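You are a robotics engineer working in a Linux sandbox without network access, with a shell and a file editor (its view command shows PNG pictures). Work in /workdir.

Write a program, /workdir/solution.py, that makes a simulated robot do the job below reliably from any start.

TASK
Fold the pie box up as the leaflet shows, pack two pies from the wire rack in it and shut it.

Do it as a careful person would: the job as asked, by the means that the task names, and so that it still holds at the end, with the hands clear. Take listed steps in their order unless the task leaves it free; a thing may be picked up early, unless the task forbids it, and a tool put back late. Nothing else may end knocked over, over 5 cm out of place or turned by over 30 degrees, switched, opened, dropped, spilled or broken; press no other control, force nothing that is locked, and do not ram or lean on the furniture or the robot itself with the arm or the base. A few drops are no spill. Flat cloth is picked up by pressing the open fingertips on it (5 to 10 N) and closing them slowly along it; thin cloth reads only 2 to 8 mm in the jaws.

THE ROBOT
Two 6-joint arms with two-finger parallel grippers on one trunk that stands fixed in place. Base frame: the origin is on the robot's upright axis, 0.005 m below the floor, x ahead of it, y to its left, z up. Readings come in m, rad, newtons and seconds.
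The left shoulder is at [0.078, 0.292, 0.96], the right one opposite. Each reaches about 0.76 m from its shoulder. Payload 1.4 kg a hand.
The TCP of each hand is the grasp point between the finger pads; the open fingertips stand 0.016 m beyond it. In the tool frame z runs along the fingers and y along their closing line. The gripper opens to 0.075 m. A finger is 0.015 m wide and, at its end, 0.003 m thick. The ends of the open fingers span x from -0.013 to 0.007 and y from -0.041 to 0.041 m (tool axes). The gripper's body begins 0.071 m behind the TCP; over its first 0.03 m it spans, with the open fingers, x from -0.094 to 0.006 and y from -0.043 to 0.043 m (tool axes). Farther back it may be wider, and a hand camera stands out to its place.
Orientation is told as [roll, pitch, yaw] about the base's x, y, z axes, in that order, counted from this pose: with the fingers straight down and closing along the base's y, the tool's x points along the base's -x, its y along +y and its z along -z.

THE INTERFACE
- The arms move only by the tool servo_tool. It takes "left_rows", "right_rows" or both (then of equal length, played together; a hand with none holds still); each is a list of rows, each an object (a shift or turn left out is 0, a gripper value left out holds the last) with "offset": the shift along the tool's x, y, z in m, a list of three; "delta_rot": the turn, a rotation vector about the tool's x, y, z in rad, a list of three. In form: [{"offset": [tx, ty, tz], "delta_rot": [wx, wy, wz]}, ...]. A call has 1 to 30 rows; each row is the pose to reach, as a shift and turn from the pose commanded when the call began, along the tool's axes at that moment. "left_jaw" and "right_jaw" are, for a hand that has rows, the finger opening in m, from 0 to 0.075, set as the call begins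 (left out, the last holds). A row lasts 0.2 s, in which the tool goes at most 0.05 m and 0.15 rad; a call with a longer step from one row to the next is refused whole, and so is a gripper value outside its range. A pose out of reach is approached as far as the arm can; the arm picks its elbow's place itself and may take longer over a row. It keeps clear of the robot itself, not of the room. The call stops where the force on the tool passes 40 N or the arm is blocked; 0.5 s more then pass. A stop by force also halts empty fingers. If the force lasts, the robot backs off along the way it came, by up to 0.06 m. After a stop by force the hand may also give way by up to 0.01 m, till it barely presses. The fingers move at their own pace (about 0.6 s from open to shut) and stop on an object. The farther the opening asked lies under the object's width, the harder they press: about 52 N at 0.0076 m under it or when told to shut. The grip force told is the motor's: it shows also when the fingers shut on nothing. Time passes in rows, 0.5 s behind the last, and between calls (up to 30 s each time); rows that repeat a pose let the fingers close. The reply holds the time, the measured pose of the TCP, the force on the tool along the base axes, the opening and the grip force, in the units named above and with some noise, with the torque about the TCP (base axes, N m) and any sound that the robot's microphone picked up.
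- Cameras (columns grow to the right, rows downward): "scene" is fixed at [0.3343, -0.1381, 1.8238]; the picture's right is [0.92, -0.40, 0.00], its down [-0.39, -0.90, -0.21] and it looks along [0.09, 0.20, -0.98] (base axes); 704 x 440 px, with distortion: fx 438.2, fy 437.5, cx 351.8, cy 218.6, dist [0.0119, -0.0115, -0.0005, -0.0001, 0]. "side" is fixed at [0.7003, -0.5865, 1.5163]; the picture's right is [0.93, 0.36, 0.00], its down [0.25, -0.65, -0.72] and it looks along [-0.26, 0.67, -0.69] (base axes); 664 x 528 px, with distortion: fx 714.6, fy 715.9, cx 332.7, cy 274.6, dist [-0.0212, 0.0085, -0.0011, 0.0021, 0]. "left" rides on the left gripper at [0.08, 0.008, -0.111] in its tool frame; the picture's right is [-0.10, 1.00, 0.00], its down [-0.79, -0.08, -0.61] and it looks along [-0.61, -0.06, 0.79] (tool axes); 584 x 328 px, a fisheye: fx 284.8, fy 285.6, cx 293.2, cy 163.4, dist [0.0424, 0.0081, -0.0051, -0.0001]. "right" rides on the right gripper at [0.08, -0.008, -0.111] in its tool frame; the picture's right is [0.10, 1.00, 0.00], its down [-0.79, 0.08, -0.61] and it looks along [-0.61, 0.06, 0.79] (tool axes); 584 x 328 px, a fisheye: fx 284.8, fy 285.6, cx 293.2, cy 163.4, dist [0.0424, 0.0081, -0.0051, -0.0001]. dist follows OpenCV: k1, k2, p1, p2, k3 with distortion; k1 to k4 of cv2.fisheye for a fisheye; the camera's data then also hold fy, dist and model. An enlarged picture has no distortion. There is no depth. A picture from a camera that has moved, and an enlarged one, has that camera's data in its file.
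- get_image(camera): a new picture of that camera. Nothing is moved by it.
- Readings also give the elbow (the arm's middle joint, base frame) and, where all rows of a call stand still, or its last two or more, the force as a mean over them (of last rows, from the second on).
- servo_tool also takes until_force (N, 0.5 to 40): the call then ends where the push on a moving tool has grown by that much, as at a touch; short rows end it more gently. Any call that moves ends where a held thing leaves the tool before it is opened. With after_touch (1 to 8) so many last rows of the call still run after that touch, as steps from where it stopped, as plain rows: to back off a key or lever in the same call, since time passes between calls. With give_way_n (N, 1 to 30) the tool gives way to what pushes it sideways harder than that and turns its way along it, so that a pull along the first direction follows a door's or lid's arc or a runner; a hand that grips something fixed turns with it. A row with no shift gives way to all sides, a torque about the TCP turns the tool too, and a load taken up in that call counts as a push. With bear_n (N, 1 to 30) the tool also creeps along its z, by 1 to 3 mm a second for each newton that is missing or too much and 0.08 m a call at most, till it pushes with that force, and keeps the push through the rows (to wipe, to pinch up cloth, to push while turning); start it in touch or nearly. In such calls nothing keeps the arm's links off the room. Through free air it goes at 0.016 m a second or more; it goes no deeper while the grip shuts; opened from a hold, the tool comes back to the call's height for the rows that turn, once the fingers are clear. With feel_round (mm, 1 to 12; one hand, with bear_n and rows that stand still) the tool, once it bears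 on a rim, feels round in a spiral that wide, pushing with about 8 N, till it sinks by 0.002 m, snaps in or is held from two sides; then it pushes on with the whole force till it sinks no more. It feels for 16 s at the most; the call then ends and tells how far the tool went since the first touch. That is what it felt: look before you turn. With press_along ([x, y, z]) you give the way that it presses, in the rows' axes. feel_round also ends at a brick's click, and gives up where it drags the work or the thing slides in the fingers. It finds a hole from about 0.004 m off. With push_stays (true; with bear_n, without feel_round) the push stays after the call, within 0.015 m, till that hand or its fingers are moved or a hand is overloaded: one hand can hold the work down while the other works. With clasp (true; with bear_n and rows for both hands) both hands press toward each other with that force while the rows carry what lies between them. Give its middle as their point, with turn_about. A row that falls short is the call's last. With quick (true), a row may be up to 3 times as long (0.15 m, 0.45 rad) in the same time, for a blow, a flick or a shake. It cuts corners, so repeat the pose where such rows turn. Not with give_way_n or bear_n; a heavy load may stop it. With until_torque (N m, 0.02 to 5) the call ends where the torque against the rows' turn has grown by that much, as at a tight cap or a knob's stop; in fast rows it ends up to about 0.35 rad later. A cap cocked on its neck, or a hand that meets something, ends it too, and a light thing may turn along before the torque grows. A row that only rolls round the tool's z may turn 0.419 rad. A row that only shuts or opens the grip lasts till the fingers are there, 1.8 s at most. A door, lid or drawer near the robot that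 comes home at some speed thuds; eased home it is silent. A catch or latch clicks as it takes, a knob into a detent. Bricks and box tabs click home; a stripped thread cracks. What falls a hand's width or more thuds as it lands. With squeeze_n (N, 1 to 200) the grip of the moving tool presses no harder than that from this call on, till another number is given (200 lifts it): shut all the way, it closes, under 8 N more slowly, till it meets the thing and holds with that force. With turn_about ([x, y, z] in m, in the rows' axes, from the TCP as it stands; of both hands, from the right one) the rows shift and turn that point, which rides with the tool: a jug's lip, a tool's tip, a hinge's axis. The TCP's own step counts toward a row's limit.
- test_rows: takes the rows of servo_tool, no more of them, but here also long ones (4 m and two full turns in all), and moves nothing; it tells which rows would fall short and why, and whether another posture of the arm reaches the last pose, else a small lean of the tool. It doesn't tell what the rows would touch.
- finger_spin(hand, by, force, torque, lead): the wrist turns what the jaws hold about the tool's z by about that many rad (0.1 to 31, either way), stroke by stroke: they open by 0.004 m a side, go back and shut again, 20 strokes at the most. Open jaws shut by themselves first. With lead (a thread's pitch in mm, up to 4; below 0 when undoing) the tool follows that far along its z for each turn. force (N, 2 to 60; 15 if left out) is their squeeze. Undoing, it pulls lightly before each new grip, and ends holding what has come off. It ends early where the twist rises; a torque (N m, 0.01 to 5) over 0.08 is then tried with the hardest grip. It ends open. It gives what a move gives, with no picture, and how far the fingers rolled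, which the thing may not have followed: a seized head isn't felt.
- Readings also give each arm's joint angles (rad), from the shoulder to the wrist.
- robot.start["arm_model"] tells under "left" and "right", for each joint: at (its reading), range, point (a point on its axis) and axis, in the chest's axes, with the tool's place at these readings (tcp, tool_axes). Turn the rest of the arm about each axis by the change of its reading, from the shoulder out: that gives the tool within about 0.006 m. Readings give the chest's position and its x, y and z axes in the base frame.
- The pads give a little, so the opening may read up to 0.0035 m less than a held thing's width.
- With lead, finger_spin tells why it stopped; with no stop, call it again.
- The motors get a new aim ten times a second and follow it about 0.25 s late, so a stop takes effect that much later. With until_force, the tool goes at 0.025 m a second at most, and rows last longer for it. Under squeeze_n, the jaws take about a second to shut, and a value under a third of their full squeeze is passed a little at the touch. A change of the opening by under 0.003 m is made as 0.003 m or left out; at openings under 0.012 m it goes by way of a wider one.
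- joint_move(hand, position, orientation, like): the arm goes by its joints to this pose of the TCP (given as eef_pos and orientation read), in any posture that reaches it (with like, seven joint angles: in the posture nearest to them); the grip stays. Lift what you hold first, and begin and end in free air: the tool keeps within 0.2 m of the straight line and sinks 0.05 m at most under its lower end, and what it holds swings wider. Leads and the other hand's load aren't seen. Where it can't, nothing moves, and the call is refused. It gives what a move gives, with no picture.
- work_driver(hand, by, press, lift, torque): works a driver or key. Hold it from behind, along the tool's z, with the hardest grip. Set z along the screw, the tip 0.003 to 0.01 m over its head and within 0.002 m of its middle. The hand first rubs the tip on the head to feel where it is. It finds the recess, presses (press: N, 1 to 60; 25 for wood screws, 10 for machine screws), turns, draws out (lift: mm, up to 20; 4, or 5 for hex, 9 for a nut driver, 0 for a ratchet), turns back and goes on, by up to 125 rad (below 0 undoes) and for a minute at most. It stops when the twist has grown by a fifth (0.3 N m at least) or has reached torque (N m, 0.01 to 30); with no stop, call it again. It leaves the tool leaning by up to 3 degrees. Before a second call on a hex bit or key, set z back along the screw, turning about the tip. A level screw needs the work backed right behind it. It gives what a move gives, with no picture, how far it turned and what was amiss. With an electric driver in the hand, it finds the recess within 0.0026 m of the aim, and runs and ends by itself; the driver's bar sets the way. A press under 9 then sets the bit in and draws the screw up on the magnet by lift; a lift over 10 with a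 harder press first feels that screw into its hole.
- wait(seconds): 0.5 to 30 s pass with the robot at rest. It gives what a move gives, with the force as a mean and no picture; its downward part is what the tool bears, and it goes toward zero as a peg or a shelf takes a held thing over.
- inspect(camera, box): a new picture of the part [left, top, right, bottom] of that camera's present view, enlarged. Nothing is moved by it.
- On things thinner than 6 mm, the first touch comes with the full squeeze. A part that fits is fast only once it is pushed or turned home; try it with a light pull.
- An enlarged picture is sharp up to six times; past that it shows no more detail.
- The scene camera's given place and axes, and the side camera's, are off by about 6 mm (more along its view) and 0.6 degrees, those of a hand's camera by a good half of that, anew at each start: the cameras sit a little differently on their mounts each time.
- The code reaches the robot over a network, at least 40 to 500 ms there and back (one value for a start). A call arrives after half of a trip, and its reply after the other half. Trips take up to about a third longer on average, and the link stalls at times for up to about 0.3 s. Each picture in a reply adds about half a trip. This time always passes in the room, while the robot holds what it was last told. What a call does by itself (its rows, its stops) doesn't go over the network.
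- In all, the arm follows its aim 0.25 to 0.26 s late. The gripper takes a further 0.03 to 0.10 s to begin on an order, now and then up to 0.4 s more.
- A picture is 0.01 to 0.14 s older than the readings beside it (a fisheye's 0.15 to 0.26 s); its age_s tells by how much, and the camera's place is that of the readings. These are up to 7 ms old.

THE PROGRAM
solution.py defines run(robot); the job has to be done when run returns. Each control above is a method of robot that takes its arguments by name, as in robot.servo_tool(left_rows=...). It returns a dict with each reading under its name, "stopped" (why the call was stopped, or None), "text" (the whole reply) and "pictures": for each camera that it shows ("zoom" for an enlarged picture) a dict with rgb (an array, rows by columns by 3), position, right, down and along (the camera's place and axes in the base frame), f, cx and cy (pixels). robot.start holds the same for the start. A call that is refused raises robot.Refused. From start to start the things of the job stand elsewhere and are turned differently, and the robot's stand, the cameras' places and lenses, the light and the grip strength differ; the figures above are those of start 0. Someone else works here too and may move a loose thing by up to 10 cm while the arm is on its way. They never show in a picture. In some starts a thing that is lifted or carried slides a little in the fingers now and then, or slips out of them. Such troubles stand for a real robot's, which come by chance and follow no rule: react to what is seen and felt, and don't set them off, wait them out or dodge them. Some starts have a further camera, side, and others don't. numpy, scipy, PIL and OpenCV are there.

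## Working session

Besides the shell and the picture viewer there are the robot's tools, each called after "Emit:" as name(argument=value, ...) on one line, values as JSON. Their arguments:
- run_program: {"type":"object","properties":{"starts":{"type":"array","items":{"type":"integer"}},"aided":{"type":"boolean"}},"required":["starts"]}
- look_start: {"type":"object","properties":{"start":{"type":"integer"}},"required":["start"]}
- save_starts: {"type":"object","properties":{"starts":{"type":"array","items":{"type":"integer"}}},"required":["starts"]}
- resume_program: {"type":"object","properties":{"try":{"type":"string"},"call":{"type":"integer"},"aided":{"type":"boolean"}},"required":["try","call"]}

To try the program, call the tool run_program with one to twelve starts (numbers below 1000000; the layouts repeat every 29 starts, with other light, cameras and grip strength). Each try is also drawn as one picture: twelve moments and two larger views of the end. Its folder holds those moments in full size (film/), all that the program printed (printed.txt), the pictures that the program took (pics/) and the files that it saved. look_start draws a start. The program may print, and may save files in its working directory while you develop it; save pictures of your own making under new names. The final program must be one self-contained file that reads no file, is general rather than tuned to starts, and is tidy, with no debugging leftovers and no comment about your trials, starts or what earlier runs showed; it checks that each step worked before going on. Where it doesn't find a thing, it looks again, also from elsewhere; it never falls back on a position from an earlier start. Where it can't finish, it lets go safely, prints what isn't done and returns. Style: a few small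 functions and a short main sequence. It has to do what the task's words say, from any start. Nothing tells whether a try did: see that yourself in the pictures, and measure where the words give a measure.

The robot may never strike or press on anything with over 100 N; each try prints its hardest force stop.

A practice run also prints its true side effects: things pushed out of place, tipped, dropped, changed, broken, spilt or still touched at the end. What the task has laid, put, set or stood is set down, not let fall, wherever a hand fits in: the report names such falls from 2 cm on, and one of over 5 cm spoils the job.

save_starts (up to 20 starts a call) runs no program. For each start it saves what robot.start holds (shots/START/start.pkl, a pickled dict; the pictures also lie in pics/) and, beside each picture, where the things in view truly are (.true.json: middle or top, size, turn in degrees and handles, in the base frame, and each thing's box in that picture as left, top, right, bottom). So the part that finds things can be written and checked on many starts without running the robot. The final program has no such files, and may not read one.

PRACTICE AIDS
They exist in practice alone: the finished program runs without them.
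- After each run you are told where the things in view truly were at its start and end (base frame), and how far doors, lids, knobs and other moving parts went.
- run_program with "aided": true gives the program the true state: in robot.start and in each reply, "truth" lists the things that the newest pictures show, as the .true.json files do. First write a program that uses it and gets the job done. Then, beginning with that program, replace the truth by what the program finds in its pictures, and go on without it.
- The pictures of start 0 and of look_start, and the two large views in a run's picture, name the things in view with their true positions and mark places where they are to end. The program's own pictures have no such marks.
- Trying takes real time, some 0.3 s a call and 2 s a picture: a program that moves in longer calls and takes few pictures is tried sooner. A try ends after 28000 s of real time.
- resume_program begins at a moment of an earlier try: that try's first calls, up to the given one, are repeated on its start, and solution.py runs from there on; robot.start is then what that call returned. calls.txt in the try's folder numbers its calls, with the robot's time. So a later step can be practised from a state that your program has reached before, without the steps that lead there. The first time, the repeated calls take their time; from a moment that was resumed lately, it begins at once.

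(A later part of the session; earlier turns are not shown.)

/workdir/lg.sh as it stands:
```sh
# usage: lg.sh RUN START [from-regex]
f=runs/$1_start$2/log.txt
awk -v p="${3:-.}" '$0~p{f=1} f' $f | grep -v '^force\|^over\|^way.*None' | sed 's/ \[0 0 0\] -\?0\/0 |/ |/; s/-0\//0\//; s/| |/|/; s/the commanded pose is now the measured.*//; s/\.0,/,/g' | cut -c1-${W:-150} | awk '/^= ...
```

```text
truly, at the end (base frame, m): pie box middle [0.457, -0.03, 0.725], turned 3.0 degrees; pie middle [0.487, -0.023, 0.74], turned 3.0 degrees; pie box inside top [0.456, -0.028, 0.727], turned 3.0 degrees; pie middle [0.42, -0.026, 0.74], turned 3.0 degrees; teal t-shirt middle [0.358, 0.511, 0.746], its own corners (two of the hem, then the upper outer ends) [[0.266, 0.466, 0.725], [0.348, 0.44, 0.733], [0.43, 0.437, 0.726], [0.308, 0.606, 0.725]], the middle of its top edge [0.469, 0.495, 0.738], 24% lying open; wire rack middle [0.541, -0.443, 0.732], turned -171.0 degrees; folded yellow t-shirt middle [0.293, 0.858, 0.754], turned -80.0 degrees; folded cream t-shirt middle [0.29, 0.851, 0.734], turned -83.0 degrees; napkin middle [0.521, -0.694, 0.745], its own corners [[0.473, -0.727, 0.726], [0.55, -0.78, 0.73], [0.589, -0.736, 0.728], [0.495, -0.569, 0.726]], 28% lying open
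truly, parts that move: pie box inner wall turns from 90 (shut) to 0 (open) degrees: -0 at the start, -0 to 109.2 on the way, 88.7 at the end; pie box lid flap turns from 90 (shut) to 0 (open) degrees: 0 at the start, -20.5 to 106.9 on the way, 92 at the end; pie box wall top turns from 90 (shut) to 0 (open) degrees: -0 at the start, -0.1 to 98.6 on the way, 90.5 at the end; pie box left front ear turns from 90 (shut) to 0 (open) degrees: -0 at the start, -52.9 to 159.1 on the way, 89.6 at the end; pie box front wall turns from 90 (shut) to 0 (open) degrees: -0 at the start, -1 to 90.6 on the way, 89.4 at the end; pie box left lid wing turns from 90 (shut) to 0 (open) degrees: 0 at the start, 0 to 153.5 on the way, 89.1 at the end; pie box lid turns from 90 (shut) to 0 (open) degrees: 0 at the start, -2.7 to 85.8 on the way, 85.3 at the end; pie box right front ear turns from 90 (shut) to 0 (open) degrees: -0 at the start, -27.9 to 159.8 on the way, 89.6 at the end

start 9: the program ran to its end; ended at 339 s after 168 calls; force stops 0; side effects: pie box is still touched; picture: runs/075_start9/film.png
truly, at the start (base frame, m): pie box middle [0.359, 0.168, 0.723], turned -9.0 degrees; pie middle [0.426, -0.134, 0.749], turned 151.0 degrees; pie box inside top [0.359, 0.17, 0.725], turned -9.0 degrees; pie middle [0.5, -0.182, 0.75], turned 144.0 degrees; napkin middle [0.305, -0.401, 0.743], its own corners [[0.251, -0.421, 0.724], [0.313, -0.492, 0.728], [0.362, -0.458, 0.726], [0.311, -0.274, 0.725]], 28% lying open; pie box left front ear middle [0.238, 0.092, 0.723], turned to -0.0 degrees (shut 90.0, open 0.0); pie box front wall middle [0.344, 0.075, 0.723], turned to -0.0 degrees (shut 90.0, open 0.0); pie box left side middle [0.253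, 0.185, 0.723], turned to 0.0 degrees (shut 90.0, open 0.0); pie box wall top middle [0.339, 0.046, 0.723], turned to -0.0 degrees (shut 90.0, open 0.0); pie box inner wall middle [0.335, 0.018, 0.723], turned to -0.0 degrees (shut 90.0, open 0.0); pie box left back ear middle [0.269, 0.278, 0.723], turned to 0.0 degrees (shut 90.0, open 0.0); pie box right front ear middle [0.45, 0.057, 0.723], turned to -0.0 degrees (shut 90.0, open 0.0); pie box back wall middle [0.374, 0.262, 0.723], turned to -0.0 degrees (shut 90.0, open 0.0); pie box right side middle [0.465, 0.151, 0.723], turned to -0.0 degrees (shut 90.0, open 0.0); wooden saucer middle [0.396, -0.723, 0.732], turned -95.0 degrees; pie box right back ear middle [0.48, 0.244, 0.723], turned to 0.0 degrees (shut 90.0, open 0.0)
truly, at the end (base frame, m): pie box middle [0.359, 0.168, 0.723], turned -9.0 degrees; pie middle [0.426, -0.134, 0.749], turned 151.0 degrees; pie box inside top [0.359, 0.17, 0.725], turned -9.0 degrees; pie middle [0.5, -0.182, 0.75], turned 144.0 degrees; pie box left side middle [0.253, 0.185, 0.724], turned to 1.4 degrees (shut 90.0, open 0.0); pie box left back ear middle [0.268, 0.278, 0.724], turned to 0.0 degrees (shut 90.0, open 0.0); pie box left front ear middle [0.238, 0.092, 0.724], turned to 0.0 degrees (shut 90.0, open 0.0); pie box back wall middle [0.374, 0.262, 0.723], turned to 0.0 degrees (shut 90.0, open 0.0); pie box front wall middle [0.343, 0.075, 0.723], turned to -0.0 degrees (shut 90.0, open 0.0); pie box wall top middle [0.339, 0.046, 0.723], turned to -0.0 degrees (shut 90.0, open 0.0); pie box inner wall middle [0.334, 0.018, 0.723], turned to -0.0 degrees (shut 90.0, open 0.0); pie box left lid wing middle [0.294, 0.369, 0.723], turned to -0.0 degrees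 (shut 90.0, open 0.0); pie box right side middle [0.464, 0.151, 0.723], turned to 0.0 degrees (shut 90.0, open 0.0); pie box lid middle [0.388, 0.35, 0.723], turned to -0.0 degrees (shut 90.0, open 0.0); pie box right back ear middle [0.479, 0.244, 0.723], turned to 0.0 degrees (shut 90.0, open 0.0); pie box right front ear middle [0.449, 0.057, 0.723], turned to 0.0 degrees (shut 90.0, open 0.0)
truly, parts that move: pie box left front ear turns from 90 (shut) to 0 (open) degrees: -0 at the start, -0 to -0 on the way, 0 at the end; pie box front wall turns from 90 (shut) to 0 (open) degrees: -0 at the start, -0 to -0 on the way, -0 at the end; pie box left side turns from 90 (shut) to 0 (open) degrees: 0 at the start, 0 to 1.4 on the way, 1.4 at the end; pie box wall top turns from 90 (shut) to 0 (open) degrees: -0 at the start, -0 to -0 on the way, -0 at the end; pie box inner wall turns from 90 (shut) to 0 (open) degrees: -0 at the start, -0 to -0 on the way, -0 at the end; pie box left back ear turns from 90 (shut) to 0 (open) degrees: 0 at the start, 0 to 0 on the way, 0 at the end; pie box right front ear turns from 90 (shut) to 0 (open) degrees: -0 at the start, -0 to -0 on the way, 0 at the end; pie box back wall turns from 90 (shut) to 0 (open) degrees: -0 at the start, -0 to -0 on the way, 0 at the end

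start 10: the program ran to its end; ended at 2252 s after 1042 calls; force stops 0; side effects: none; picture: runs/075_start10/film.png
truly, at the start (base frame, m): pie box middle [0.39, 0.142, 0.739], turned 23.0 degrees; pie middle [0.485, -0.117, 0.765], turned 130.0 degrees; pie box inside top [0.389, 0.144, 0.74], turned 23.0 degrees; pie middle [0.536, -0.189, 0.766], turned 123.0 degrees; pie box back wall middle [0.354, 0.23, 0.739], turned to -0.0 degrees (shut 90.0, open 0.0); pie box left side middle [0.291, 0.101, 0.739], turned to 0.0 degrees (shut 90.0, open 0.0); pie box left back ear middle [0.255, 0.188, 0.739], turned to 0.0 degrees (shut 90.0, open 0.0); pie box right side middle [0.489, 0.184, 0.739], turned to -0.0 degrees (shut 90.0, open 0.0); pie box right back ear middle [0.453, 0.27, 0.739], turned to 0.0 degrees (shut 90.0, open 0.0); pie box front wall middle [0.427, 0.055, 0.739], turned to -0.0 degrees (shut 90.0, open 0.0); pie box lid middle [0.319, 0.312, 0.739], turned to -0.0 degrees (shut 90.0, open 0.0); pie box left front ear middle [0.328, 0.013, 0.739], turned to -0.0 degrees (shut 90.0, open 0.0); pie box left lid wing middle [0.229, 0.278, 0.739], turned to 0.0 degrees (shut 90.0, open 0.0); pie box wall top middle [0.438, 0.028, 0.739], turned to -0.0 degrees (shut 90.0, open 0.0); pie box right lid wing middle [0.407, 0.352, 0.739], turned to 0.0 degrees (shut 90.0, open 0.0); pie box right front ear middle [0.525, 0.096, 0.739], turned to -0.0 degrees (shut 90.0, open 0.0)
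truly, at the end (base frame, m): pie box middle [0.386, 0.091, 0.739], turned 2.0 degrees; pie middle [0.415, 0.092, 0.754], turned -178.0 degrees; pie box inside top [0.386, 0.093, 0.74], turned 2.0 degrees; pie middle [0.353, 0.092, 0.754], turned -179.0 degrees; teal t-shirt middle [-0.093, 0.605, 0.761], its own corners (two of the hem, then the upper outer ends) [[-0.141, 0.528, 0.739], [-0.05, 0.537, 0.752], [0.009, 0.583, 0.748], [-0.189, 0.652, 0.738]], the middle of its top edge [0.006, 0.658, 0.751], 24% lying open; box leaflet middle [0.576, 0.392, 0.87], turned -41.0 degrees; pie box left back ear middle [0.33, 0.155, 0.764], turned to 89.5 degrees (shut 90.0, open 0.0); pie box back wall middle [0.383, 0.161, 0.764], turned to 87.7 degrees (shut 90.0, open 0.0)
truly, parts that move: pie box back wall turns from 90 (shut) to 0 (open) degrees: -0 at the start, -1 to 90.5 on the way, 87.7 at the end; pie box left side turns from 90 (shut) to 0 (open) degrees: 0 at the start, 0 to 146.4 on the way, 89.6 at the end; pie box left back ear turns from 90 (shut) to 0 (open) degrees: 0 at the start, -27.9 to 159.2 on the way, 89.5 at the end; pie box right side turns from 90 (shut) to 0 (open) degrees: -0 at the start, -0 to 149.7 on the way, 89.6 at the end; pie box right back ear turns from 90 (shut) to 0 (open) degrees: 0 at the start, -39.8 to 158.9 on the way, 89.5 at the end; pie box front wall turns from 90 (shut) to 0 (open) degrees: -0 at the start, -3.2 to 90.6 on the way, 89.4 at the end; pie box lid turns from 90 (shut) to 0 (open) degrees: -0 at the start, -0.1 to 94.5 on the way, 94.5 at the end; pie box left front ear turns from 90 (shut) to 0 (open) degrees: -0 at the start, -27.9 to 159.2 on the way, 89.6 at the end

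start 11: the program ran to its end; ended at 2368 s after 1069 calls; force stops 0; side effects: none; picture: runs/075_start11/film.png
truly, at the start (base frame, m): pie box middle [0.45, 0.189, 0.724], turned -6.0 degrees; pie middle [0.4, -0.173, 0.75], turned 171.0 degrees; pie box inside top [0.45, 0.191, 0.725], turned -6.0 degrees; pie middle [0.486, -0.192, 0.751], turned 165.0 degrees; wire rack middle [0.443, -0.182, 0.73], turned 78.0 degrees; pie box left lid wing middle [0.372, 0.385, 0.724], turned to 0.0 degrees (shut 90.0, open 0.0); napkin middle [0.459, -0.418, 0.743], its own corners [[0.406, -0.44, 0.725], [0.471, -0.508, 0.728], [0.518, -0.472, 0.726], [0.459, -0.29, 0.725]], 28% lying open; pie box left back ear middle [0.352, 0.294, 0.724], turned to 0.0 degrees (shut 90.0, open 0.0); pie box inner wall middle [0.434, 0.038, 0.724], turned to -0.0 degrees (shut 90.0, open 0.0); pie box lid flap middle [0.476, 0.457, 0.724], turned to 0.0 degrees (shut 90.0, open 0.0); pie box lid middle [0.468, 0.373, 0.724], turned to 0.0 degrees (shut 90.0, open 0.0); pie box wall top middle [0.437, 0.066, 0.724], turned to -0.0 degrees (shut 90.0, open 0.0); pie box back wall middle [0.459, 0.284, 0.724], turned to -0.0 degrees (shut 90.0, open 0.0); pie box front wall middle [0.44, 0.095, 0.724], turned to -0.0 degrees (shut 90.0, open 0.0); pie box left side middle [0.343, 0.2, 0.724], turned to 0.0 degrees (shut 90.0, open 0.0); pie box left front ear middle [0.334, 0.105, 0.724], turned to -0.0 degrees (shut 90.0, open 0.0)
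truly, at the end (base frame, m): pie box middle [0.432, -0.025, 0.724], turned 5.0 degrees; pie middle [0.464, -0.02, 0.739], turned -176.0 degrees; pie box inside top [0.432, -0.023, 0.725], turned 5.0 degrees; pie middle [0.398, -0.021, 0.739], turned -176.0 degrees; napkin middle [0.459, -0.418, 0.743], its own corners [[0.406, -0.44, 0.725], [0.471, -0.508, 0.728], [0.518, -0.472, 0.726], [0.459, -0.29, 0.725]], 28% lying open; wire rack middle [0.443, -0.182, 0.73], turned 77.0 degrees; pie box left front ear middle [0.385, -0.095, 0.749], turned to 89.6 degrees (shut 90.0, open 0.0)
truly, parts that move: pie box left lid wing turns from 90 (shut) to 0 (open) degrees: 0 at the start, 0 to 152.5 on the way, 90.6 at the end; pie box left back ear turns from 90 (shut) to 0 (open) degrees: 0 at the start, -45.4 to 159.7 on the way, 89.5 at the end; pie box inner wall turns from 90 (shut) to 0 (open) degrees: -0 at the start, -0 to 109.3 on the way, 88.5 at the end; pie box lid flap turns from 90 (shut) to 0 (open) degrees: 0 at the start, -10.5 to 110.9 on the way, 86.2 at the end; pie box lid turns from 90 (shut) to 0 (open) degrees: 0 at the start, -2.5 to 93.5 on the way, 93.5 at the end; pie box wall top turns from 90 (shut) to 0 (open) degrees: -0 at the start, -0.1 to 98.5 on the way, 90.7 at the end; pie box back wall turns from 90 (shut) to 0 (open) degrees: -0 at the start, -1.5 to 90.5 on the way, 87.6 at the end; pie box front wall turns from 90 (shut) to 0 (open) degrees: -0 at the start, -0.1 to 90.6 on the way, 89.4 at the end

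start 14: the program ran to its end; ended at 2222 s after 963 calls; force stops 0; side effects: none; picture: runs/075_start14/film.png
truly, at the start (base frame, m): pie box middle [0.513, 0.131, 0.73], turned 11.0 degrees; pie middle [0.514, -0.116, 0.756], turned 8.0 degrees; pie box inside top [0.513, 0.132, 0.731], turned 11.0 degrees; pie middle [0.426, -0.122, 0.756], turned 1.0 degrees; pie box left side middle [0.408, 0.111, 0.73], turned to 0.0 degrees (shut 90.0, open 0.0); pie box left back ear middle [0.391, 0.204, 0.73], turned to 0.0 degrees (shut 90.0, open 0.0); pie box left front ear middle [0.426, 0.018, 0.73], turned to -0.0 degrees (shut 90.0, open 0.0); wire rack middle [0.47, -0.119, 0.735], turned -86.0 degrees; pie box left lid wing middle [0.385, 0.297, 0.73], turned to 0.0 degrees (shut 90.0, open 0.0); pie box back wall middle [0.496, 0.224, 0.73], turned to -0.0 degrees (shut 90.0, open 0.0); pie box front wall middle [0.531, 0.037, 0.73], turned to -0.0 degrees (shut 90.0, open 0.0); pie box wall top middle [0.536, 0.009, 0.73], turned to -0.0 degrees (shut 90.0, open 0.0); pie box lid middle [0.48, 0.312, 0.73], turned to -0.0 degrees (shut 90.0, open 0.0); pie box inner wall middle [0.541, -0.019, 0.73], turned to -0.0 degrees (shut 90.0, open 0.0); pie box right side middle [0.619, 0.15, 0.73], turned to -0.0 degrees (shut 90.0, open 0.0); pie box right back ear middle [0.601, 0.243, 0.73], turned to 0.0 degrees (shut 90.0, open 0.0)
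truly, at the end (base frame, m): pie box middle [0.482, 0.066, 0.73], turned 16.0 degrees; pie middle [0.51, 0.085, 0.745], turned 18.0 degrees; pie box inside top [0.482, 0.068, 0.731], turned 16.0 degrees; pie middle [0.448, 0.062, 0.745], turned 16.0 degrees; teal t-shirt middle [0.348, 0.823, 0.752], its own corners (two of the hem, then the upper outer ends) [[0.266, 0.783, 0.73], [0.349, 0.742, 0.743], [0.423, 0.75, 0.739], [0.29, 0.913, 0.729]], the middle of its top edge [0.46, 0.816, 0.742], 24% lying open; napkin middle [0.616, -0.364, 0.75], its own corners [[0.571, -0.4, 0.731], [0.653, -0.447, 0.734], [0.688, -0.399, 0.732], [0.58, -0.241, 0.731]], 28% lying open
truly, parts that move: pie box left side turns from 90 (shut) to 0 (open) degrees: 0 at the start, 0 to 151 on the way, 89.7 at the end; pie box left back ear turns from 90 (shut) to 0 (open) degrees: 0 at the start, -45.5 to 159.4 on the way, 89.5 at the end; pie box left front ear turns from 90 (shut) to 0 (open) degrees: -0 at the start, -45.6 to 159.4 on the way, 89.6 at the end; pie box left lid wing turns from 90 (shut) to 0 (open) degrees: 0 at the start, 0 to 154.3 on the way, 89.8 at the end; pie box back wall turns from 90 (shut) to 0 (open) degrees: -0 at the start, -3.3 to 90.5 on the way, 87.7 at the end; pie box front wall turns from 90 (shut) to 0 (open) degrees: -0 at the start, -1 to 90.7 on the way, 89.4 at the end; pie box wall top turns from 90 (shut) to 0 (open) degrees: -0 at the start, -0.1 to 98.4 on the way, 91.1 at the end; pie box lid turns from 90 (shut) to 0 (open) degrees: -0 at the start, -1.6 to 94.8 on the way, 94.8 at the end

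start 16: the program ran to its end; ended at 2599 s after 1044 calls; force stops 1, the hardest at 40 N; side effects: none; picture: runs/075_start16/film.png
truly, at the start (base frame, m): pie box middle [0.488, 0.158, 0.73], turned 37.0 degrees; pie middle [0.744, 0.079, 0.757], turned 80.0 degrees; pie box inside top [0.487, 0.159, 0.732], turned 37.0 degrees; pie middle [0.722, -0.006, 0.757], turned 73.0 degrees; pie box left lid wing middle [0.299, 0.25, 0.73], turned to 0.0 degrees (shut 90.0, open 0.0); pie box left back ear middle [0.346, 0.169, 0.73], turned to 0.0 degrees (shut 90.0, open 0.0); pie box lid middle [0.377, 0.305, 0.73], turned to -0.0 degrees (shut 90.0, open 0.0); pie box back wall middle [0.431, 0.234, 0.73], turned to -0.0 degrees (shut 90.0, open 0.0); pie box lid flap middle [0.326, 0.373, 0.73], turned to 0.0 degrees (shut 90.0, open 0.0); pie box left side middle [0.403, 0.094, 0.73], turned to 0.0 degrees (shut 90.0, open 0.0); pie box right lid wing middle [0.452, 0.366, 0.73], turned to 0.0 degrees (shut 90.0, open 0.0); pie box left front ear middle [0.46, 0.018, 0.73], turned to -0.0 degrees (shut 90.0, open 0.0); pie box right back ear middle [0.517, 0.298, 0.73], turned to 0.0 degrees (shut 90.0, open 0.0); pie box right side middle [0.574, 0.223, 0.73], turned to -0.0 degrees (shut 90.0, open 0.0); pie box front wall middle [0.545, 0.082, 0.73], turned to -0.0 degrees (shut 90.0, open 0.0); pie box wall top middle [0.563, 0.059, 0.73], turned to -0.0 degrees (shut 90.0, open 0.0)
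truly, at the end (base frame, m): pie box middle [0.425, 0.111, 0.731], turned 30.0 degrees; pie middle [0.746, 0.081, 0.757], turned 76.0 degrees; pie box inside top [0.424, 0.113, 0.732], turned 30.0 degrees; pie middle [0.722, -0.006, 0.757], turned 72.0 degrees; pie box lid flap middle [0.309, 0.313, 0.831], turned to 56.8 degrees (shut 90.0, open 0.0); teal t-shirt middle [0.035, 0.649, 0.752], its own corners (two of the hem, then the upper outer ends) [[-0.012, 0.571, 0.731], [0.079, 0.582, 0.744], [0.136, 0.63, 0.74], [-0.063, 0.693, 0.73]], the middle of its top edge [0.132, 0.705, 0.743], 24% lying open; pie box lid middle [0.339, 0.261, 0.781], turned to 0.0 degrees (shut 90.0, open 0.0); pie box right lid wing middle [0.409, 0.294, 0.8], turned to 89.3 degrees (shut 90.0, open 0.0); pie box left lid wing middle [0.275, 0.218, 0.8], turned to 89.1 degrees (shut 90.0, open 0.0); pie box back wall middle [0.379, 0.191, 0.742], turned to 26.2 degrees (shut 90.0, open 0.0)
truly, parts that move: pie box left lid wing turns from 90 (shut) to 0 (open) degrees: 0 at the start, 0 to 153.7 on the way, 89.1 at the end; pie box left back ear turns from 90 (shut) to 0 (open) degrees: 0 at the start, -38.4 to 159.9 on the way, 90.8 at the end; pie box lid turns from 90 (shut) to 0 (open) degrees: -0 at the start, -3.1 to 2.1 on the way, 0 at the end; pie box back wall turns from 90 (shut) to 0 (open) degrees: -0 at the start, -1 to 79 on the way, 26.2 at the end; pie box lid flap turns from 90 (shut) to 0 (open) degrees: 0 at the start, -20.8 to 102.8 on the way, 56.8 at the end; pie box left side turns from 90 (shut) to 0 (open) degrees: 0 at the start, 0 to 149.2 on the way, 89.3 at the end; pie box right lid wing turns from 90 (shut) to 0 (open) degrees: 0 at the start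, 0 to 155.1 on the way, 89.3 at the end; pie box left front ear turns from 90 (shut) to 0 (open) degrees: -0 at the start, -38.5 to 159.3 on the way, 89.6 at the end

start 17: the program ran to its end; ended at 1468 s after 684 calls; force stops 0; side effects: none; picture: runs/075_start17/film.png
truly, at the start (base frame, m): pie box middle [0.397, 0.125, 0.732], turned 18.0 degrees; pie middle [0.574, -0.165, 0.759], turned -180.0 degrees; pie box inside top [0.397, 0.126, 0.734], turned 18.0 degrees; pie middle [0.486, -0.17, 0.758], turned -173.0 degrees; napkin middle [0.472, -0.472, 0.752], its own corners [[0.424, -0.504, 0.733], [0.5, -0.559, 0.737], [0.54, -0.515, 0.735], [0.448, -0.347, 0.734]], 28% lying open; pie box left side middle [0.295, 0.092, 0.732], turned to 0.0 degrees (shut 90.0, open 0.0); pie box left back ear middle [0.267, 0.182, 0.732], turned to 0.0 degrees (shut 90.0, open 0.0); pie box left front ear middle [0.324, 0.002, 0.732], turned to -0.0 degrees (shut 90.0, open 0.0); pie box back wall middle [0.369, 0.215, 0.732], turned to -0.0 degrees (shut 90.0, open 0.0); pie box front wall middle [0.426, 0.034, 0.732], turned to -0.0 degrees (shut 90.0, open 0.0); pie box wall top middle [0.435, 0.007, 0.732], turned to -0.0 degrees (shut 90.0, open 0.0); pie box left lid wing middle [0.249, 0.274, 0.732], turned to 0.0 degrees (shut 90.0, open 0.0); pie box inner wall middle [0.443, -0.02, 0.732], turned to -0.0 degrees (shut 90.0, open 0.0); pie box lid middle [0.342, 0.3, 0.732], turned to 0.0 degrees (shut 90.0, open 0.0); pie box right side middle [0.499, 0.157, 0.732], turned to -0.0 degrees (shut 90.0, open 0.0); pie box right back ear middle [0.471, 0.247, 0.732], turned to 0.0 degrees (shut 90.0, open 0.0)
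truly, at the end (base frame, m): pie box middle [0.429, -0.008, 0.732], turned 5.0 degrees; pie middle [0.574, -0.165, 0.759], turned -180.0 degrees; pie box inside top [0.429, -0.006, 0.734], turned 5.0 degrees; pie middle [0.486, -0.17, 0.758], turned -173.0 degrees; napkin middle [0.472, -0.472, 0.752], its own corners [[0.424, -0.504, 0.733], [0.5, -0.559, 0.737], [0.54, -0.515, 0.735], [0.448, -0.347, 0.734]], 28% lying open; teal t-shirt middle [0.323, 0.735, 0.754], its own corners (two of the hem, then the upper outer ends) [[0.238, 0.703, 0.733], [0.315, 0.654, 0.746], [0.39, 0.655, 0.742], [0.274, 0.83, 0.732]], the middle of its top edge [0.433, 0.717, 0.745], 24% lying open; pie box lid flap middle [0.405, 0.237, 0.825], turned to 0.0 degrees (shut 90.0, open 0.0); pie box left lid wing middle [0.317, 0.156, 0.788], turned to 1.4 degrees (shut 90.0, open 0.0); pie box lid middle [0.413, 0.162, 0.786], turned to -0.7 degrees (shut 90.0, open 0.0)
truly, parts that move: pie box left side turns from 90 (shut) to 0 (open) degrees: 0 at the start, 0 to 145.5 on the way, 90.1 at the end; pie box left back ear turns from 90 (shut) to 0 (open) degrees: 0 at the start, -25.8 to 159.3 on the way, 90.1 at the end; pie box left front ear turns from 90 (shut) to 0 (open) degrees: -0 at the start, -25.9 to 159.9 on the way, 89.6 at the end; pie box back wall turns from 90 (shut) to 0 (open) degrees: -0 at the start, -2.8 to 77.2 on the way, 28.1 at the end; pie box front wall turns from 90 (shut) to 0 (open) degrees: -0 at the start, -1.1 to 90.9 on the way, 89.4 at the end; pie box wall top turns from 90 (shut) to 0 (open) degrees: -0 at the start, -0.1 to 98 on the way, 90.4 at the end; pie box left lid wing turns from 90 (shut) to 0 (open) degrees: 0 at the start, 0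 to 1.5 on the way, 1.4 at the end; pie box inner wall turns from 90 (shut) to 0 (open) degrees: -0 at the start, -0 to 106.8 on the way, 88.8 at the end

start 18: the program ran to its end; ended at 2478 s after 1069 calls; force stops 0; side effects: none; picture: runs/075_start18/film.png
truly, at the start (base frame, m): pie box middle [0.447, 0.084, 0.73], turned 57.0 degrees; pie middle [0.64, -0.219, 0.757], turned 7.0 degrees; pie box inside top [0.446, 0.085, 0.731], turned 57.0 degrees; pie middle [0.552, -0.224, 0.757], turned 0.0 degrees; pie box back wall middle [0.368, 0.136, 0.73], turned to -0.0 degrees (shut 90.0, open 0.0); pie box lid middle [0.293, 0.185, 0.73], turned to 0.0 degrees (shut 90.0, open 0.0); pie box right back ear middle [0.427, 0.225, 0.73], turned to 0.0 degrees (shut 90.0, open 0.0); pie box left back ear middle [0.31, 0.046, 0.73], turned to 0.0 degrees (shut 90.0, open 0.0); pie box right lid wing middle [0.343, 0.267, 0.73], turned to 0.0 degrees (shut 90.0, open 0.0); pie box left lid wing middle [0.238, 0.106, 0.73], turned to 0.0 degrees (shut 90.0, open 0.0); pie box right side middle [0.506, 0.173, 0.73], turned to -0.0 degrees (shut 90.0, open 0.0); pie box left side middle [0.389, -0.006, 0.73], turned to 0.0 degrees (shut 90.0, open 0.0); pie box lid flap middle [0.222, 0.231, 0.73], turned to 0.0 degrees (shut 90.0, open 0.0); pie box front wall middle [0.527, 0.032, 0.73], turned to -0.0 degrees (shut 90.0, open 0.0); pie box right front ear middle [0.586, 0.121, 0.73], turned to -0.0 degrees (shut 90.0, open 0.0); pie box wall top middle [0.551, 0.016, 0.73], turned to -0.0 degrees (shut 90.0, open 0.0)
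truly, at the end (base frame, m): pie box middle [0.383, 0.024, 0.73], turned 16.0 degrees; pie middle [0.413, 0.037, 0.745], turned 16.0 degrees; pie box inside top [0.382, 0.026, 0.731], turned 16.0 degrees; pie middle [0.347, 0.019, 0.745], turned 17.0 degrees; teal t-shirt middle [0.063, 0.589, 0.752], its own corners (two of the hem, then the upper outer ends) [[0.006, 0.518, 0.73], [0.097, 0.516, 0.743], [0.161, 0.555, 0.739], [-0.028, 0.646, 0.729]], the middle of its top edge [0.167, 0.631, 0.742], 24% lying open
truly, parts that move: pie box back wall turns from 90 (shut) to 0 (open) degrees: -0 at the start, -2.6 to 90.5 on the way, 87.6 at the end; pie box lid turns from 90 (shut) to 0 (open) degrees: 0 at the start, -3.4 to 94.3 on the way, 94.3 at the end; pie box right back ear turns from 90 (shut) to 0 (open) degrees: 0 at the start, -39.8 to 159.7 on the way, 89.5 at the end; pie box left back ear turns from 90 (shut) to 0 (open) degrees: 0 at the start, -34.4 to 159.5 on the way, 89.5 at the end; pie box right lid wing turns from 90 (shut) to 0 (open) degrees: 0 at the start, 0 to 153.9 on the way, 91.4 at the end; pie box left lid wing turns from 90 (shut) to 0 (open) degrees: 0 at the start, 0 to 153.1 on the way, 91.2 at the end; pie box right side turns from 90 (shut) to 0 (open) degrees: -0 at the start, -0 to 149.5 on the way, 89.6 at the end; pie box left side turns from 90 (shut) to 0 (open) degrees: 0 at the start, 0 to 148.3 on the way, 89.8 at the end

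start 19: the program ran to its end; ended at 1553 s after 749 calls; force stops 0; side effects: none; picture: runs/075_start19/film.png
truly, at the start (base frame, m): pie box middle [0.328, 0.138, 0.734], turned 10.0 degrees; pie middle [0.432, -0.056, 0.761], turned -66.0 degrees; pie box inside top [0.327, 0.14, 0.735], turned 10.0 degrees; pie middle [0.471, -0.135, 0.762], turned -59.0 degrees; pie box back wall middle [0.311, 0.232, 0.734], turned to -0.0 degrees (shut 90.0, open 0.0); pie box left side middle [0.222, 0.12, 0.734], turned to 0.0 degrees (shut 90.0, open 0.0); pie box left back ear middle [0.206, 0.213, 0.734], turned to 0.0 degrees (shut 90.0, open 0.0); pie box front wall middle [0.344, 0.045, 0.734], turned to -0.0 degrees (shut 90.0, open 0.0); pie box right side middle [0.433, 0.157, 0.734], turned to -0.0 degrees (shut 90.0, open 0.0); pie box left front ear middle [0.239, 0.026, 0.734], turned to -0.0 degrees (shut 90.0, open 0.0); pie box right back ear middle [0.417, 0.25, 0.734], turned to 0.0 degrees (shut 90.0, open 0.0); pie box wall top middle [0.349, 0.017, 0.734], turned to -0.0 degrees (shut 90.0, open 0.0); pie box lid middle [0.296, 0.32, 0.734], turned to -0.0 degrees (shut 90.0, open 0.0); pie box left lid wing middle [0.201, 0.306, 0.734], turned to 0.0 degrees (shut 90.0, open 0.0); pie box right front ear middle [0.449, 0.063, 0.734], turned to -0.0 degrees (shut 90.0, open 0.0); pie box inner wall middle [0.354, -0.011, 0.734], turned to -0.0 degrees (shut 90.0, open 0.0)
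truly, at the end (base frame, m): pie box middle [0.393, 0.227, 0.734], turned 6.0 degrees; pie middle [0.431, -0.063, 0.761], turned -65.0 degrees; pie box inside top [0.393, 0.229, 0.736], turned 6.0 degrees; pie middle [0.472, -0.141, 0.762], turned -58.0 degrees; pie box left lid wing middle [0.279, 0.404, 0.734], turned to 0.1 degrees (shut 90.0, open 0.0); pie box lid flap middle [0.367, 0.495, 0.734], turned to 0.1 degrees (shut 90.0, open 0.0); pie box lid middle [0.375, 0.41, 0.734], turned to -0.0 degrees (shut 90.0, open 0.0); pie box left back ear middle [0.333, 0.286, 0.761], turned to 91.7 degrees (shut 90.0, open 0.0); pie box back wall middle [0.384, 0.321, 0.734], turned to -0.0 degrees (shut 90.0, open 0.0); pie box right lid wing middle [0.471, 0.423, 0.734], turned to 0.1 degrees (shut 90.0, open 0.0); pie box left side middle [0.311, 0.219, 0.76], turned to 87.9 degrees (shut 90.0, open 0.0); pie box right back ear middle [0.443, 0.297, 0.763], turned to 92.5 degrees (shut 90.0, open 0.0); teal t-shirt middle [0.036, 0.783, 0.756], its own corners (two of the hem, then the upper outer ends) [[-0.026, 0.717, 0.734], [0.065, 0.707, 0.748], [0.131, 0.741, 0.743], [-0.049, 0.847, 0.734]], the middle of its top edge [0.143, 0.815, 0.747], 24% lying open; pie box left front ear middle [0.346, 0.157, 0.761], turned to 91.6 degrees (shut 90.0, open 0.0); pie box right side middle [0.477, 0.235, 0.76], turned to 83.4 degrees (shut 90.0, open 0.0); pie box inner wall middle [0.401, 0.15, 0.788], turned to 54.2 degrees (shut 90.0, open 0.0)
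truly, parts that move: pie box back wall turns from 90 (shut) to 0 (open) degrees: -0 at the start, -2.6 to 0.7 on the way, -0 at the end; pie box left side turns from 90 (shut) to 0 (open) degrees: 0 at the start, 0 to 146.7 on the way, 87.9 at the end; pie box left back ear turns from 90 (shut) to 0 (open) degrees: 0 at the start, -27.9 to 159.2 on the way, 91.7 at the end; pie box front wall turns from 90 (shut) to 0 (open) degrees: -0 at the start, -1.5 to 90.6 on the way, 48.3 at the end; pie box right side turns from 90 (shut) to 0 (open) degrees: -0 at the start, -0 to 146.7 on the way, 83.4 at the end; pie box left front ear turns from 90 (shut) to 0 (open) degrees: -0 at the start, -27.9 to 159 on the way, 91.6 at the end; pie box right back ear turns from 90 (shut) to 0 (open) degrees: 0 at the start, -27.9 to 160.2 on the way, 92.5 at the end; pie box wall top turns from 90 (shut) to 0 (open) degrees: -0 at the start, -0.1 to 97.1 on the way, 56.5 at the end
```

```bash
cd /workdir; cat dry.out | sed 's/{[^}]*}//g' | cut -c1-260; for s in 0 7 8 10 11 14 18; do echo -n "$s: "; grep -h "TROUBLE\|EXC" runs/075_start$s/log.txt | cut -c1-70 | tr '\n' ';'; echo; done; W=220 bash lg.sh 075 9
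```

```text
20 t350 br8: foldRFE1.9,[360,190,-85] foldLW1.3,[485,110,-73] foldRW1.3,[460,110,-61] fold1.6,[385,150,-85]
21 t403 br39: creaRS0.3,[385,150,-85] foldLW1.4,[435,30,-85] foldRW0.4,[410,30,-73] fold1.5,[385,150,-85] pull retu
22 t512 br3: foldRFE1.9,[410,150,-85] tip_FW0.3,[385,190,-85] tip_BW1.5,[410,150,-85] foldLW1.5,[460,70,-73]
23 t402 br-12: foldRFE1.9,[410,150,-97] tip_FW0.0,[435,190,-85] tip_BW1.4,[410,110,-85] foldLW1.6,[460,70,-73] pack1.2,[410,110,-85]
25 t685 br56: foldLFE1.0,[385,150,-85] tip_BW1.5,[410,150,-73] foldLW1.1,[485,110,-73] foldRW1.6,[385,150,-61] foldRW0.6,[435,110,-61] fold1.3,[385,150,-73] pull pack1.2,[385,190,-97] retu
28 t592 br-13: foldLW1.4,[435,30,-85] foldRW0.6,[410,30,-73] fold1.6,[385,150,-85] pull
26 t885 br44: foldLW1.6,[485,70,-73] foldRW1.1,[410,30,-61] fold1.6,[410,110,-85] pull pack0.8,[,385,110,-109] retu shut1.3,[385,70,-85]
6 t755 br33: creaLS0.1,[385,150,-85] foldLW1.3,[435,30,-85] foldRW1.5,[385,110,-73] foldRW0.8,[385,110,-61] fold1.5,[385,150,-85] pull retu
2 t1441 br55: foldLFE1.1,[385,190,-85] foldRFE2.1,[360,190,-73] tip_BW0.9,[360,190,-85] foldLW1.1,[485,110,-73] foldRW1.6,[410,150,-61] foldRW0.7,[435,150,-49] fold1.3,[385,190,-85] pull retu
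27 t1071 br57: tip_BW1.4,[410,190,-73] foldLW1.2,[485,110,-73] foldRW1.7,[435,150,-61] foldRW0.7,[435,150,-49] fold1.3,[385,190,-85] pull pack0.9,[385,190,-97] retu
1 t829 br-5: foldLW1.2,[435,-10,-85] foldRW0.7,[410,30,-73] fold1.5,[385,150,-85]
3 t625 br-0: creaRS0.1,[435,190,-85] foldRFE2.2 tip_BW0.5,[435,150,-85] foldLW1.5,[485,150,-73] foldRW0.8,[460,110,-61] fold0.9,[435,150,-85] pack1.2,[435,70,-85]
5 t366 br44: foldRFE1.7,[385,110,-85] foldLW1.1,[460,30,-85] foldRW1.3,[410,110,-61] fold1.5,[385,150,-85] pull pack1.4,[385,230,-97] retu
12 t249 br2: foldLW1.3,[485,110,-73] foldRW1.1,[410,110,-61] fold1.5,[385,150,-85]
13 t236 br40: tip_FW0.6,[385,110,-85] foldLW1.3,[435,-10,-85] foldRW1.0,[410,30,-73] fold1.5,[385,150,-85] pull retu
15 t166 br-9: creaLS0.3,[410,190,-97] foldRFE1.9,[410,150,-85] foldLW1.2,[485,110,-73] foldRW0.8,[435,110,-61] fold1.5,[410,150,-85]
24 t182 br53: foldRFE1.8,[385,150,-85] foldLW1.6,[485,150,-61] foldRW1.7,[435,110,-61] fold1.3,[385,150,-73] pull0.9,[360,190,-73] retu shut1.0,[385,150,-85]
0: TROUBLE the jaws did not get hold of the card c733 [1 1 0] -0/0 | |e[-;TROUBLE the jaws did not get hold of the card c776 [1 0 0] -0/0 | |e[1;
7: TROUBLE out of reach c781 [2 0 0] -0/0 | |e[-1 -3 -1] w0 P[-1 1 1] |e[;
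8: 
10: 
11: TROUBLE out of reach c756 [2 0 0] -0/0 | |e[0 2 0] w0 P[0 0 0] |e[1 0 ;
14: 
18: TROUBLE the jaws did not get hold of the card c716 [3 4 0] -4/0 | |e[-;
spot 0.46; calibrated 0.97 [0. 0. 0.]; rack 0.69; pie 1.00; pie 1.00; look 0.72  c153; 
== crease ('left side',) ck154 plan 1.34 [l, 1.34, 22.5, -10, -1]; NOTE c163 ["left hand out of reach, approached as far as the arm can: row 1 (row 1: the arm would meet the robot's body; short by 0.003 m and 0.017 rad)"]; TROUBLE a move fell short c163 |e[1 0 0] w72 P[0 0 0] |e[-1 1 0] w0 P[0 0 0]; NOTE c167 ["left hand out of reach, approached as far as the arm can: row 2 (row 2: the arm would meet the robot's body; short by 0.025 m and 0.017 rad)"]; EXC Trouble('a move fell short') [('run', 1779), ('main', 1785), ('raise_sides', 1618), ('attempt', 1607), ('look_at_box', 1039), ('box_views', 1758), ('box_views', 974), ('travel', 640), ('play', 548)]; END [('287 115 26', 0), ('323 196 27', 0)] LS1 RS0 LF0 RF0 LB0 RB0 FW-0 WT-0 IW-0 BW0 LID-0 FL0 LW-0 RW0; NOTE c168 ["left hand out of reach, approached as far as the arm can: row 2 (row 2: the arm would meet the robot's body; short by 0.024 m and 0.017 rad)"]; 
```

```bash
cd /workdir && W=130 bash lg.sh 075 4 | cut -c1-700 | tail -22 | head -18
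```

```text
no side; spot 0.65; calibrated 0.96 [0.4 1.2 0. ]; rack 0.78; pie 1.00; pie 1.00; look 0.73  c154; 
== crease ('left side',) ck155 plan 0.09 [l, 0.09, 22.5, 0, 1]; lifted c164 |LS11 |e[1 8 -2] w48 P[0 -2 -19]; look 0.72 err(0 0 0) c172 [0 -2 0] 0/0 |; 
== crease ('left side',) ck173 plan 1.87 [l, 1.87, 28, 0, 1]; bent c183 [0 -1 0] 0/0 |LS38 |e[1 -1 3] w45 P[0 -1 -9]; look 0.72 err(0 0 0) c191 [-1 8 0] 1/0 |LS15; 
== crease ('left side',) ck192 plan 1.99 [l, 1.99, 28, 0, 1]; bent c202 [0 -1 0] 0/0 |LS46 |e[0 -1 2] w46 P[0 -1 -8]; look 0.72 err(0 0 0) c210 [-1 4 0] 0/0 |LS23; 
== crease ('left side',) ck211 plan 2.13 [l, 2.13, 28, 0, 1]; bent c221 [0 -1 0] 0/0 |LS55 |e[0 -2 2] w43 P[0 -1 -8]; look 0.72 err(0 0 0) c229 [0 3 0] 0/0 |LS28; 
== crease ('left side',) ck230 plan 2.28 [l, 2.28, 28, 0, 1]; bent c240 [0 -2 0] 0/0 |LS63 |e[1 -2 3] w40 P[0 -1 -8]; look 0.71 err(0 0 0) c248 [0 4 0] 0/0 |LS33; 
== crease ('left side',) ck249 plan 2.63 [l, 2.63, 28, 0, 1]; bent c259 [1 33 0] -1/0 |LS104 |e[0 30 2] w5 P[1 -3 -10]; look 0.60 err(0 0 0) c267 [-1 12 0] 1/0 |LS57; 
== crease ('left side',) ck268 way 0.6 [385 190 -85]; plan 0.03 [l, 0.03, left side, 0, 0, -1]; led c275 [-42 -138 0] 21/0 |LS71 |e[0 5 4] w2 P[0 0 -3]; look 0.64 err(0 0 0) c283 [2 6 0] -1/0 |LS57; plan 0.95 [l, 0.95, 48, 0, -1]; bent c293 [5 19 0] 0/0 |LS120 |e[6 17 5] w10 P[-1 -5 -13]; look 0.68 err(1 0 0) c301 [2 6 0] 0/0 |LS68; 
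== crease ('left side',) ck302 plan 0.15 [l, 0.15, 33, 0, -1]; bent c318 [0 -3 0] 0/0 |e[1 -14 2] w26 P[0 0 -23]; look 0.70 err(0 1 0) c329 [0 -2 0] 0/0 |LS83 LF1 LB1; 
== crease ('left side',) ck330 plan 0.20 [l, 0.2, 33, 0, -1]; bent c346 [0 -3 0] 0/0 |LF-27 LB-27 |e[1 -20 2] w26 P[0 1 -22]; look 0.74 err(0 1 0) c357 [0 -1 0] 0/0 |LS87 LF-11 LB-11; 
== crease ('right side',) ck358 plan 0.07 [l, 0.07, 22.5, 0, 1]; lifted c367 [0 -3 0] 0/0 |RS10 |e[1 -8 -2] w55 P[-1 4 -21]; look 0.71 err(0 1 0) c375 [0 -2 0] 0/0 |; 
== crease ('right side',) ck376 plan 0.26 [l, 0.26, 48, 0, 1]; bent c386 |RS63 |e[0 0 1] w45 P[0 2 -8]; look 0.69 err(0 1 0) c394 [1 -3 0] -1/0 |RS32; 
== crease ('right side',) ck395 plan 0.26 [l, 0.26, 48, 0, 1]; bent c405 [0 -1 0] -2/0 |RS119 |e[4 1 6] w16 P[-1 4 -11]; NOTE c406 ['stopped in row 7 (left hand): the held thing left the tool; ; look 0.61 err(0 1 0) c416 [1 3 0] -1/0 |RS67; 
== crease ('right side',) ck417 plan 0.12 [l, 0.12, 33, 0, 1]; bent c433 |RB-13 RF-13 |e[0 5 0] w27 P[0 -2 -20]; look 0.59 err(0 1 0) c444 [-1 -3 0] 0/0 |RS83 RB1 RF1; 
== crease ('right side',) ck445 plan 0.12 [l, 0.12, 33, 0, 1]; bent c461 [0 -4 0] -1/0 |RS148 RB-34 RF-34 |e[1 6 0] w27 P[1 -2 -20]; look 0.70 err(0 0 0) c472 [-1 -8 0] -1/0 |RS88 RB-13 RF-13; 
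== fold_in ('left front ear',) ck473 plan 1.07 [r, 0.95, 160, 46, -3, -100, -1, 45, l, 0.11, -200, 0, 0, -18, 0]; ready c481 |e[-2 -1 1] w71 P[0 0 0]; turned c485 [1 -3 2] -1/1 |LF160 BW-4 LID3 |e[-5 2 1] w2 P[1 0 0]; look 0.69 err(0 0 0) c495 [0 -3 1] -1/0 |LF92 BW-1 LID1; 
== fold_in ('right front ear',) ck496 plan 2.70 [r, 2.63, 105, 46, 3, 55, -1, 25, l, 0.05, -200, 0, 0, 0, 0]; ready c504 [0 0 1] 0/0 |e[2 1 2] w54 P[0 0 -1]; turned c508 |RF104 |e[-2 -3 -1] w2 P[1 0 0]; look 0.66 err(0 0 0) c518 |RF58; 
== fold_in ('right front ear',) ck519 plan 1.51 [l, 0.73, 160, 46, 3, 85, -1, 25, r, 0.36, 160, 0, -45, 35, 15]; NOTE c527 ['heard: thud']; ready c527 [-577 -345 -730] -96/0 |e[1 1 3] w54 P[0 0 -1]; TROUBLE the jaws did not get hold of the card c529 [-577 -345 -730] -96/0 |e[1 0 0] w0 P[0 0 0] |e[1 3 -3] w0 P[1 0 -14]; look -0.08 err(-362 544 86 LS85>58 LF92>86) c538 [-577 -345 -730] -96/0 |; spot 0.31; spot 0.28; spot 0.33; look 0.02 err(-394 1121 -78 RB-13>-5 FW-0>18) c556 [1037 442 -730] 89/0 |; spot 0.32; spot 0.29; spot 0.39; look 0.12 err(-423 927 -111 RS87>72 FW-0>-34 IW0>92 BW0>6 RF58>-6) c574 [845 686 -730] 106/0 |; spot 0.32; spot 0.29; spot 0.34; look 0.02 err(-394 1121 -77 RB-13>
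```

```bash
cd /workdir && awk '$1+0>=517 && $1+0<=529' runs/075_start4/calls.txt | cut -c1-200; ls runs/075_start4/pics | awk -F_ '$1+0>=515 && $1+0<=530'; ls runs/075_start4/pics | wc -l; ls runs/075_start4/pics | tail -3;  ls runs/075_start4 runs/075_start4/film
```

```text
517 1140.2 s get_image
518 1140.5 s get_image
519 1147.6 s wait
520 1151.8 s servo_tool
521 1158.4 s servo_tool
522 1158.6 s inspect
523 1159.0 s get_image
524 1163.6 s servo_tool
525 1165.2 s servo_tool
526 1166.8 s servo_tool
527 1168.1 s servo_tool
528 1169.4 s servo_tool
529 1170.9 s servo_tool
522_zoom.json
522_zoom.png
523_left.json
523_left.png
524_right.json
524_right.png
529_zoom.json
529_zoom.png
530_left.json
530_left.png
312
662_left.png
665_zoom.json
665_zoom.png
runs/075_start4:
calls.txt
ck.pkl
film
film.png
log.txt
pics
printed.txt
shots.pkl
snaps.jpg
solution.py

runs/075_start4/film:
00_0s.png
01_35s.png
02_90s.png
03_141s.png
04_211s.png
05_304s.png
06_487s.png
07_675s.png
08_834s.png
09_978s.png
10_1222s.png
11_1417s.png
```

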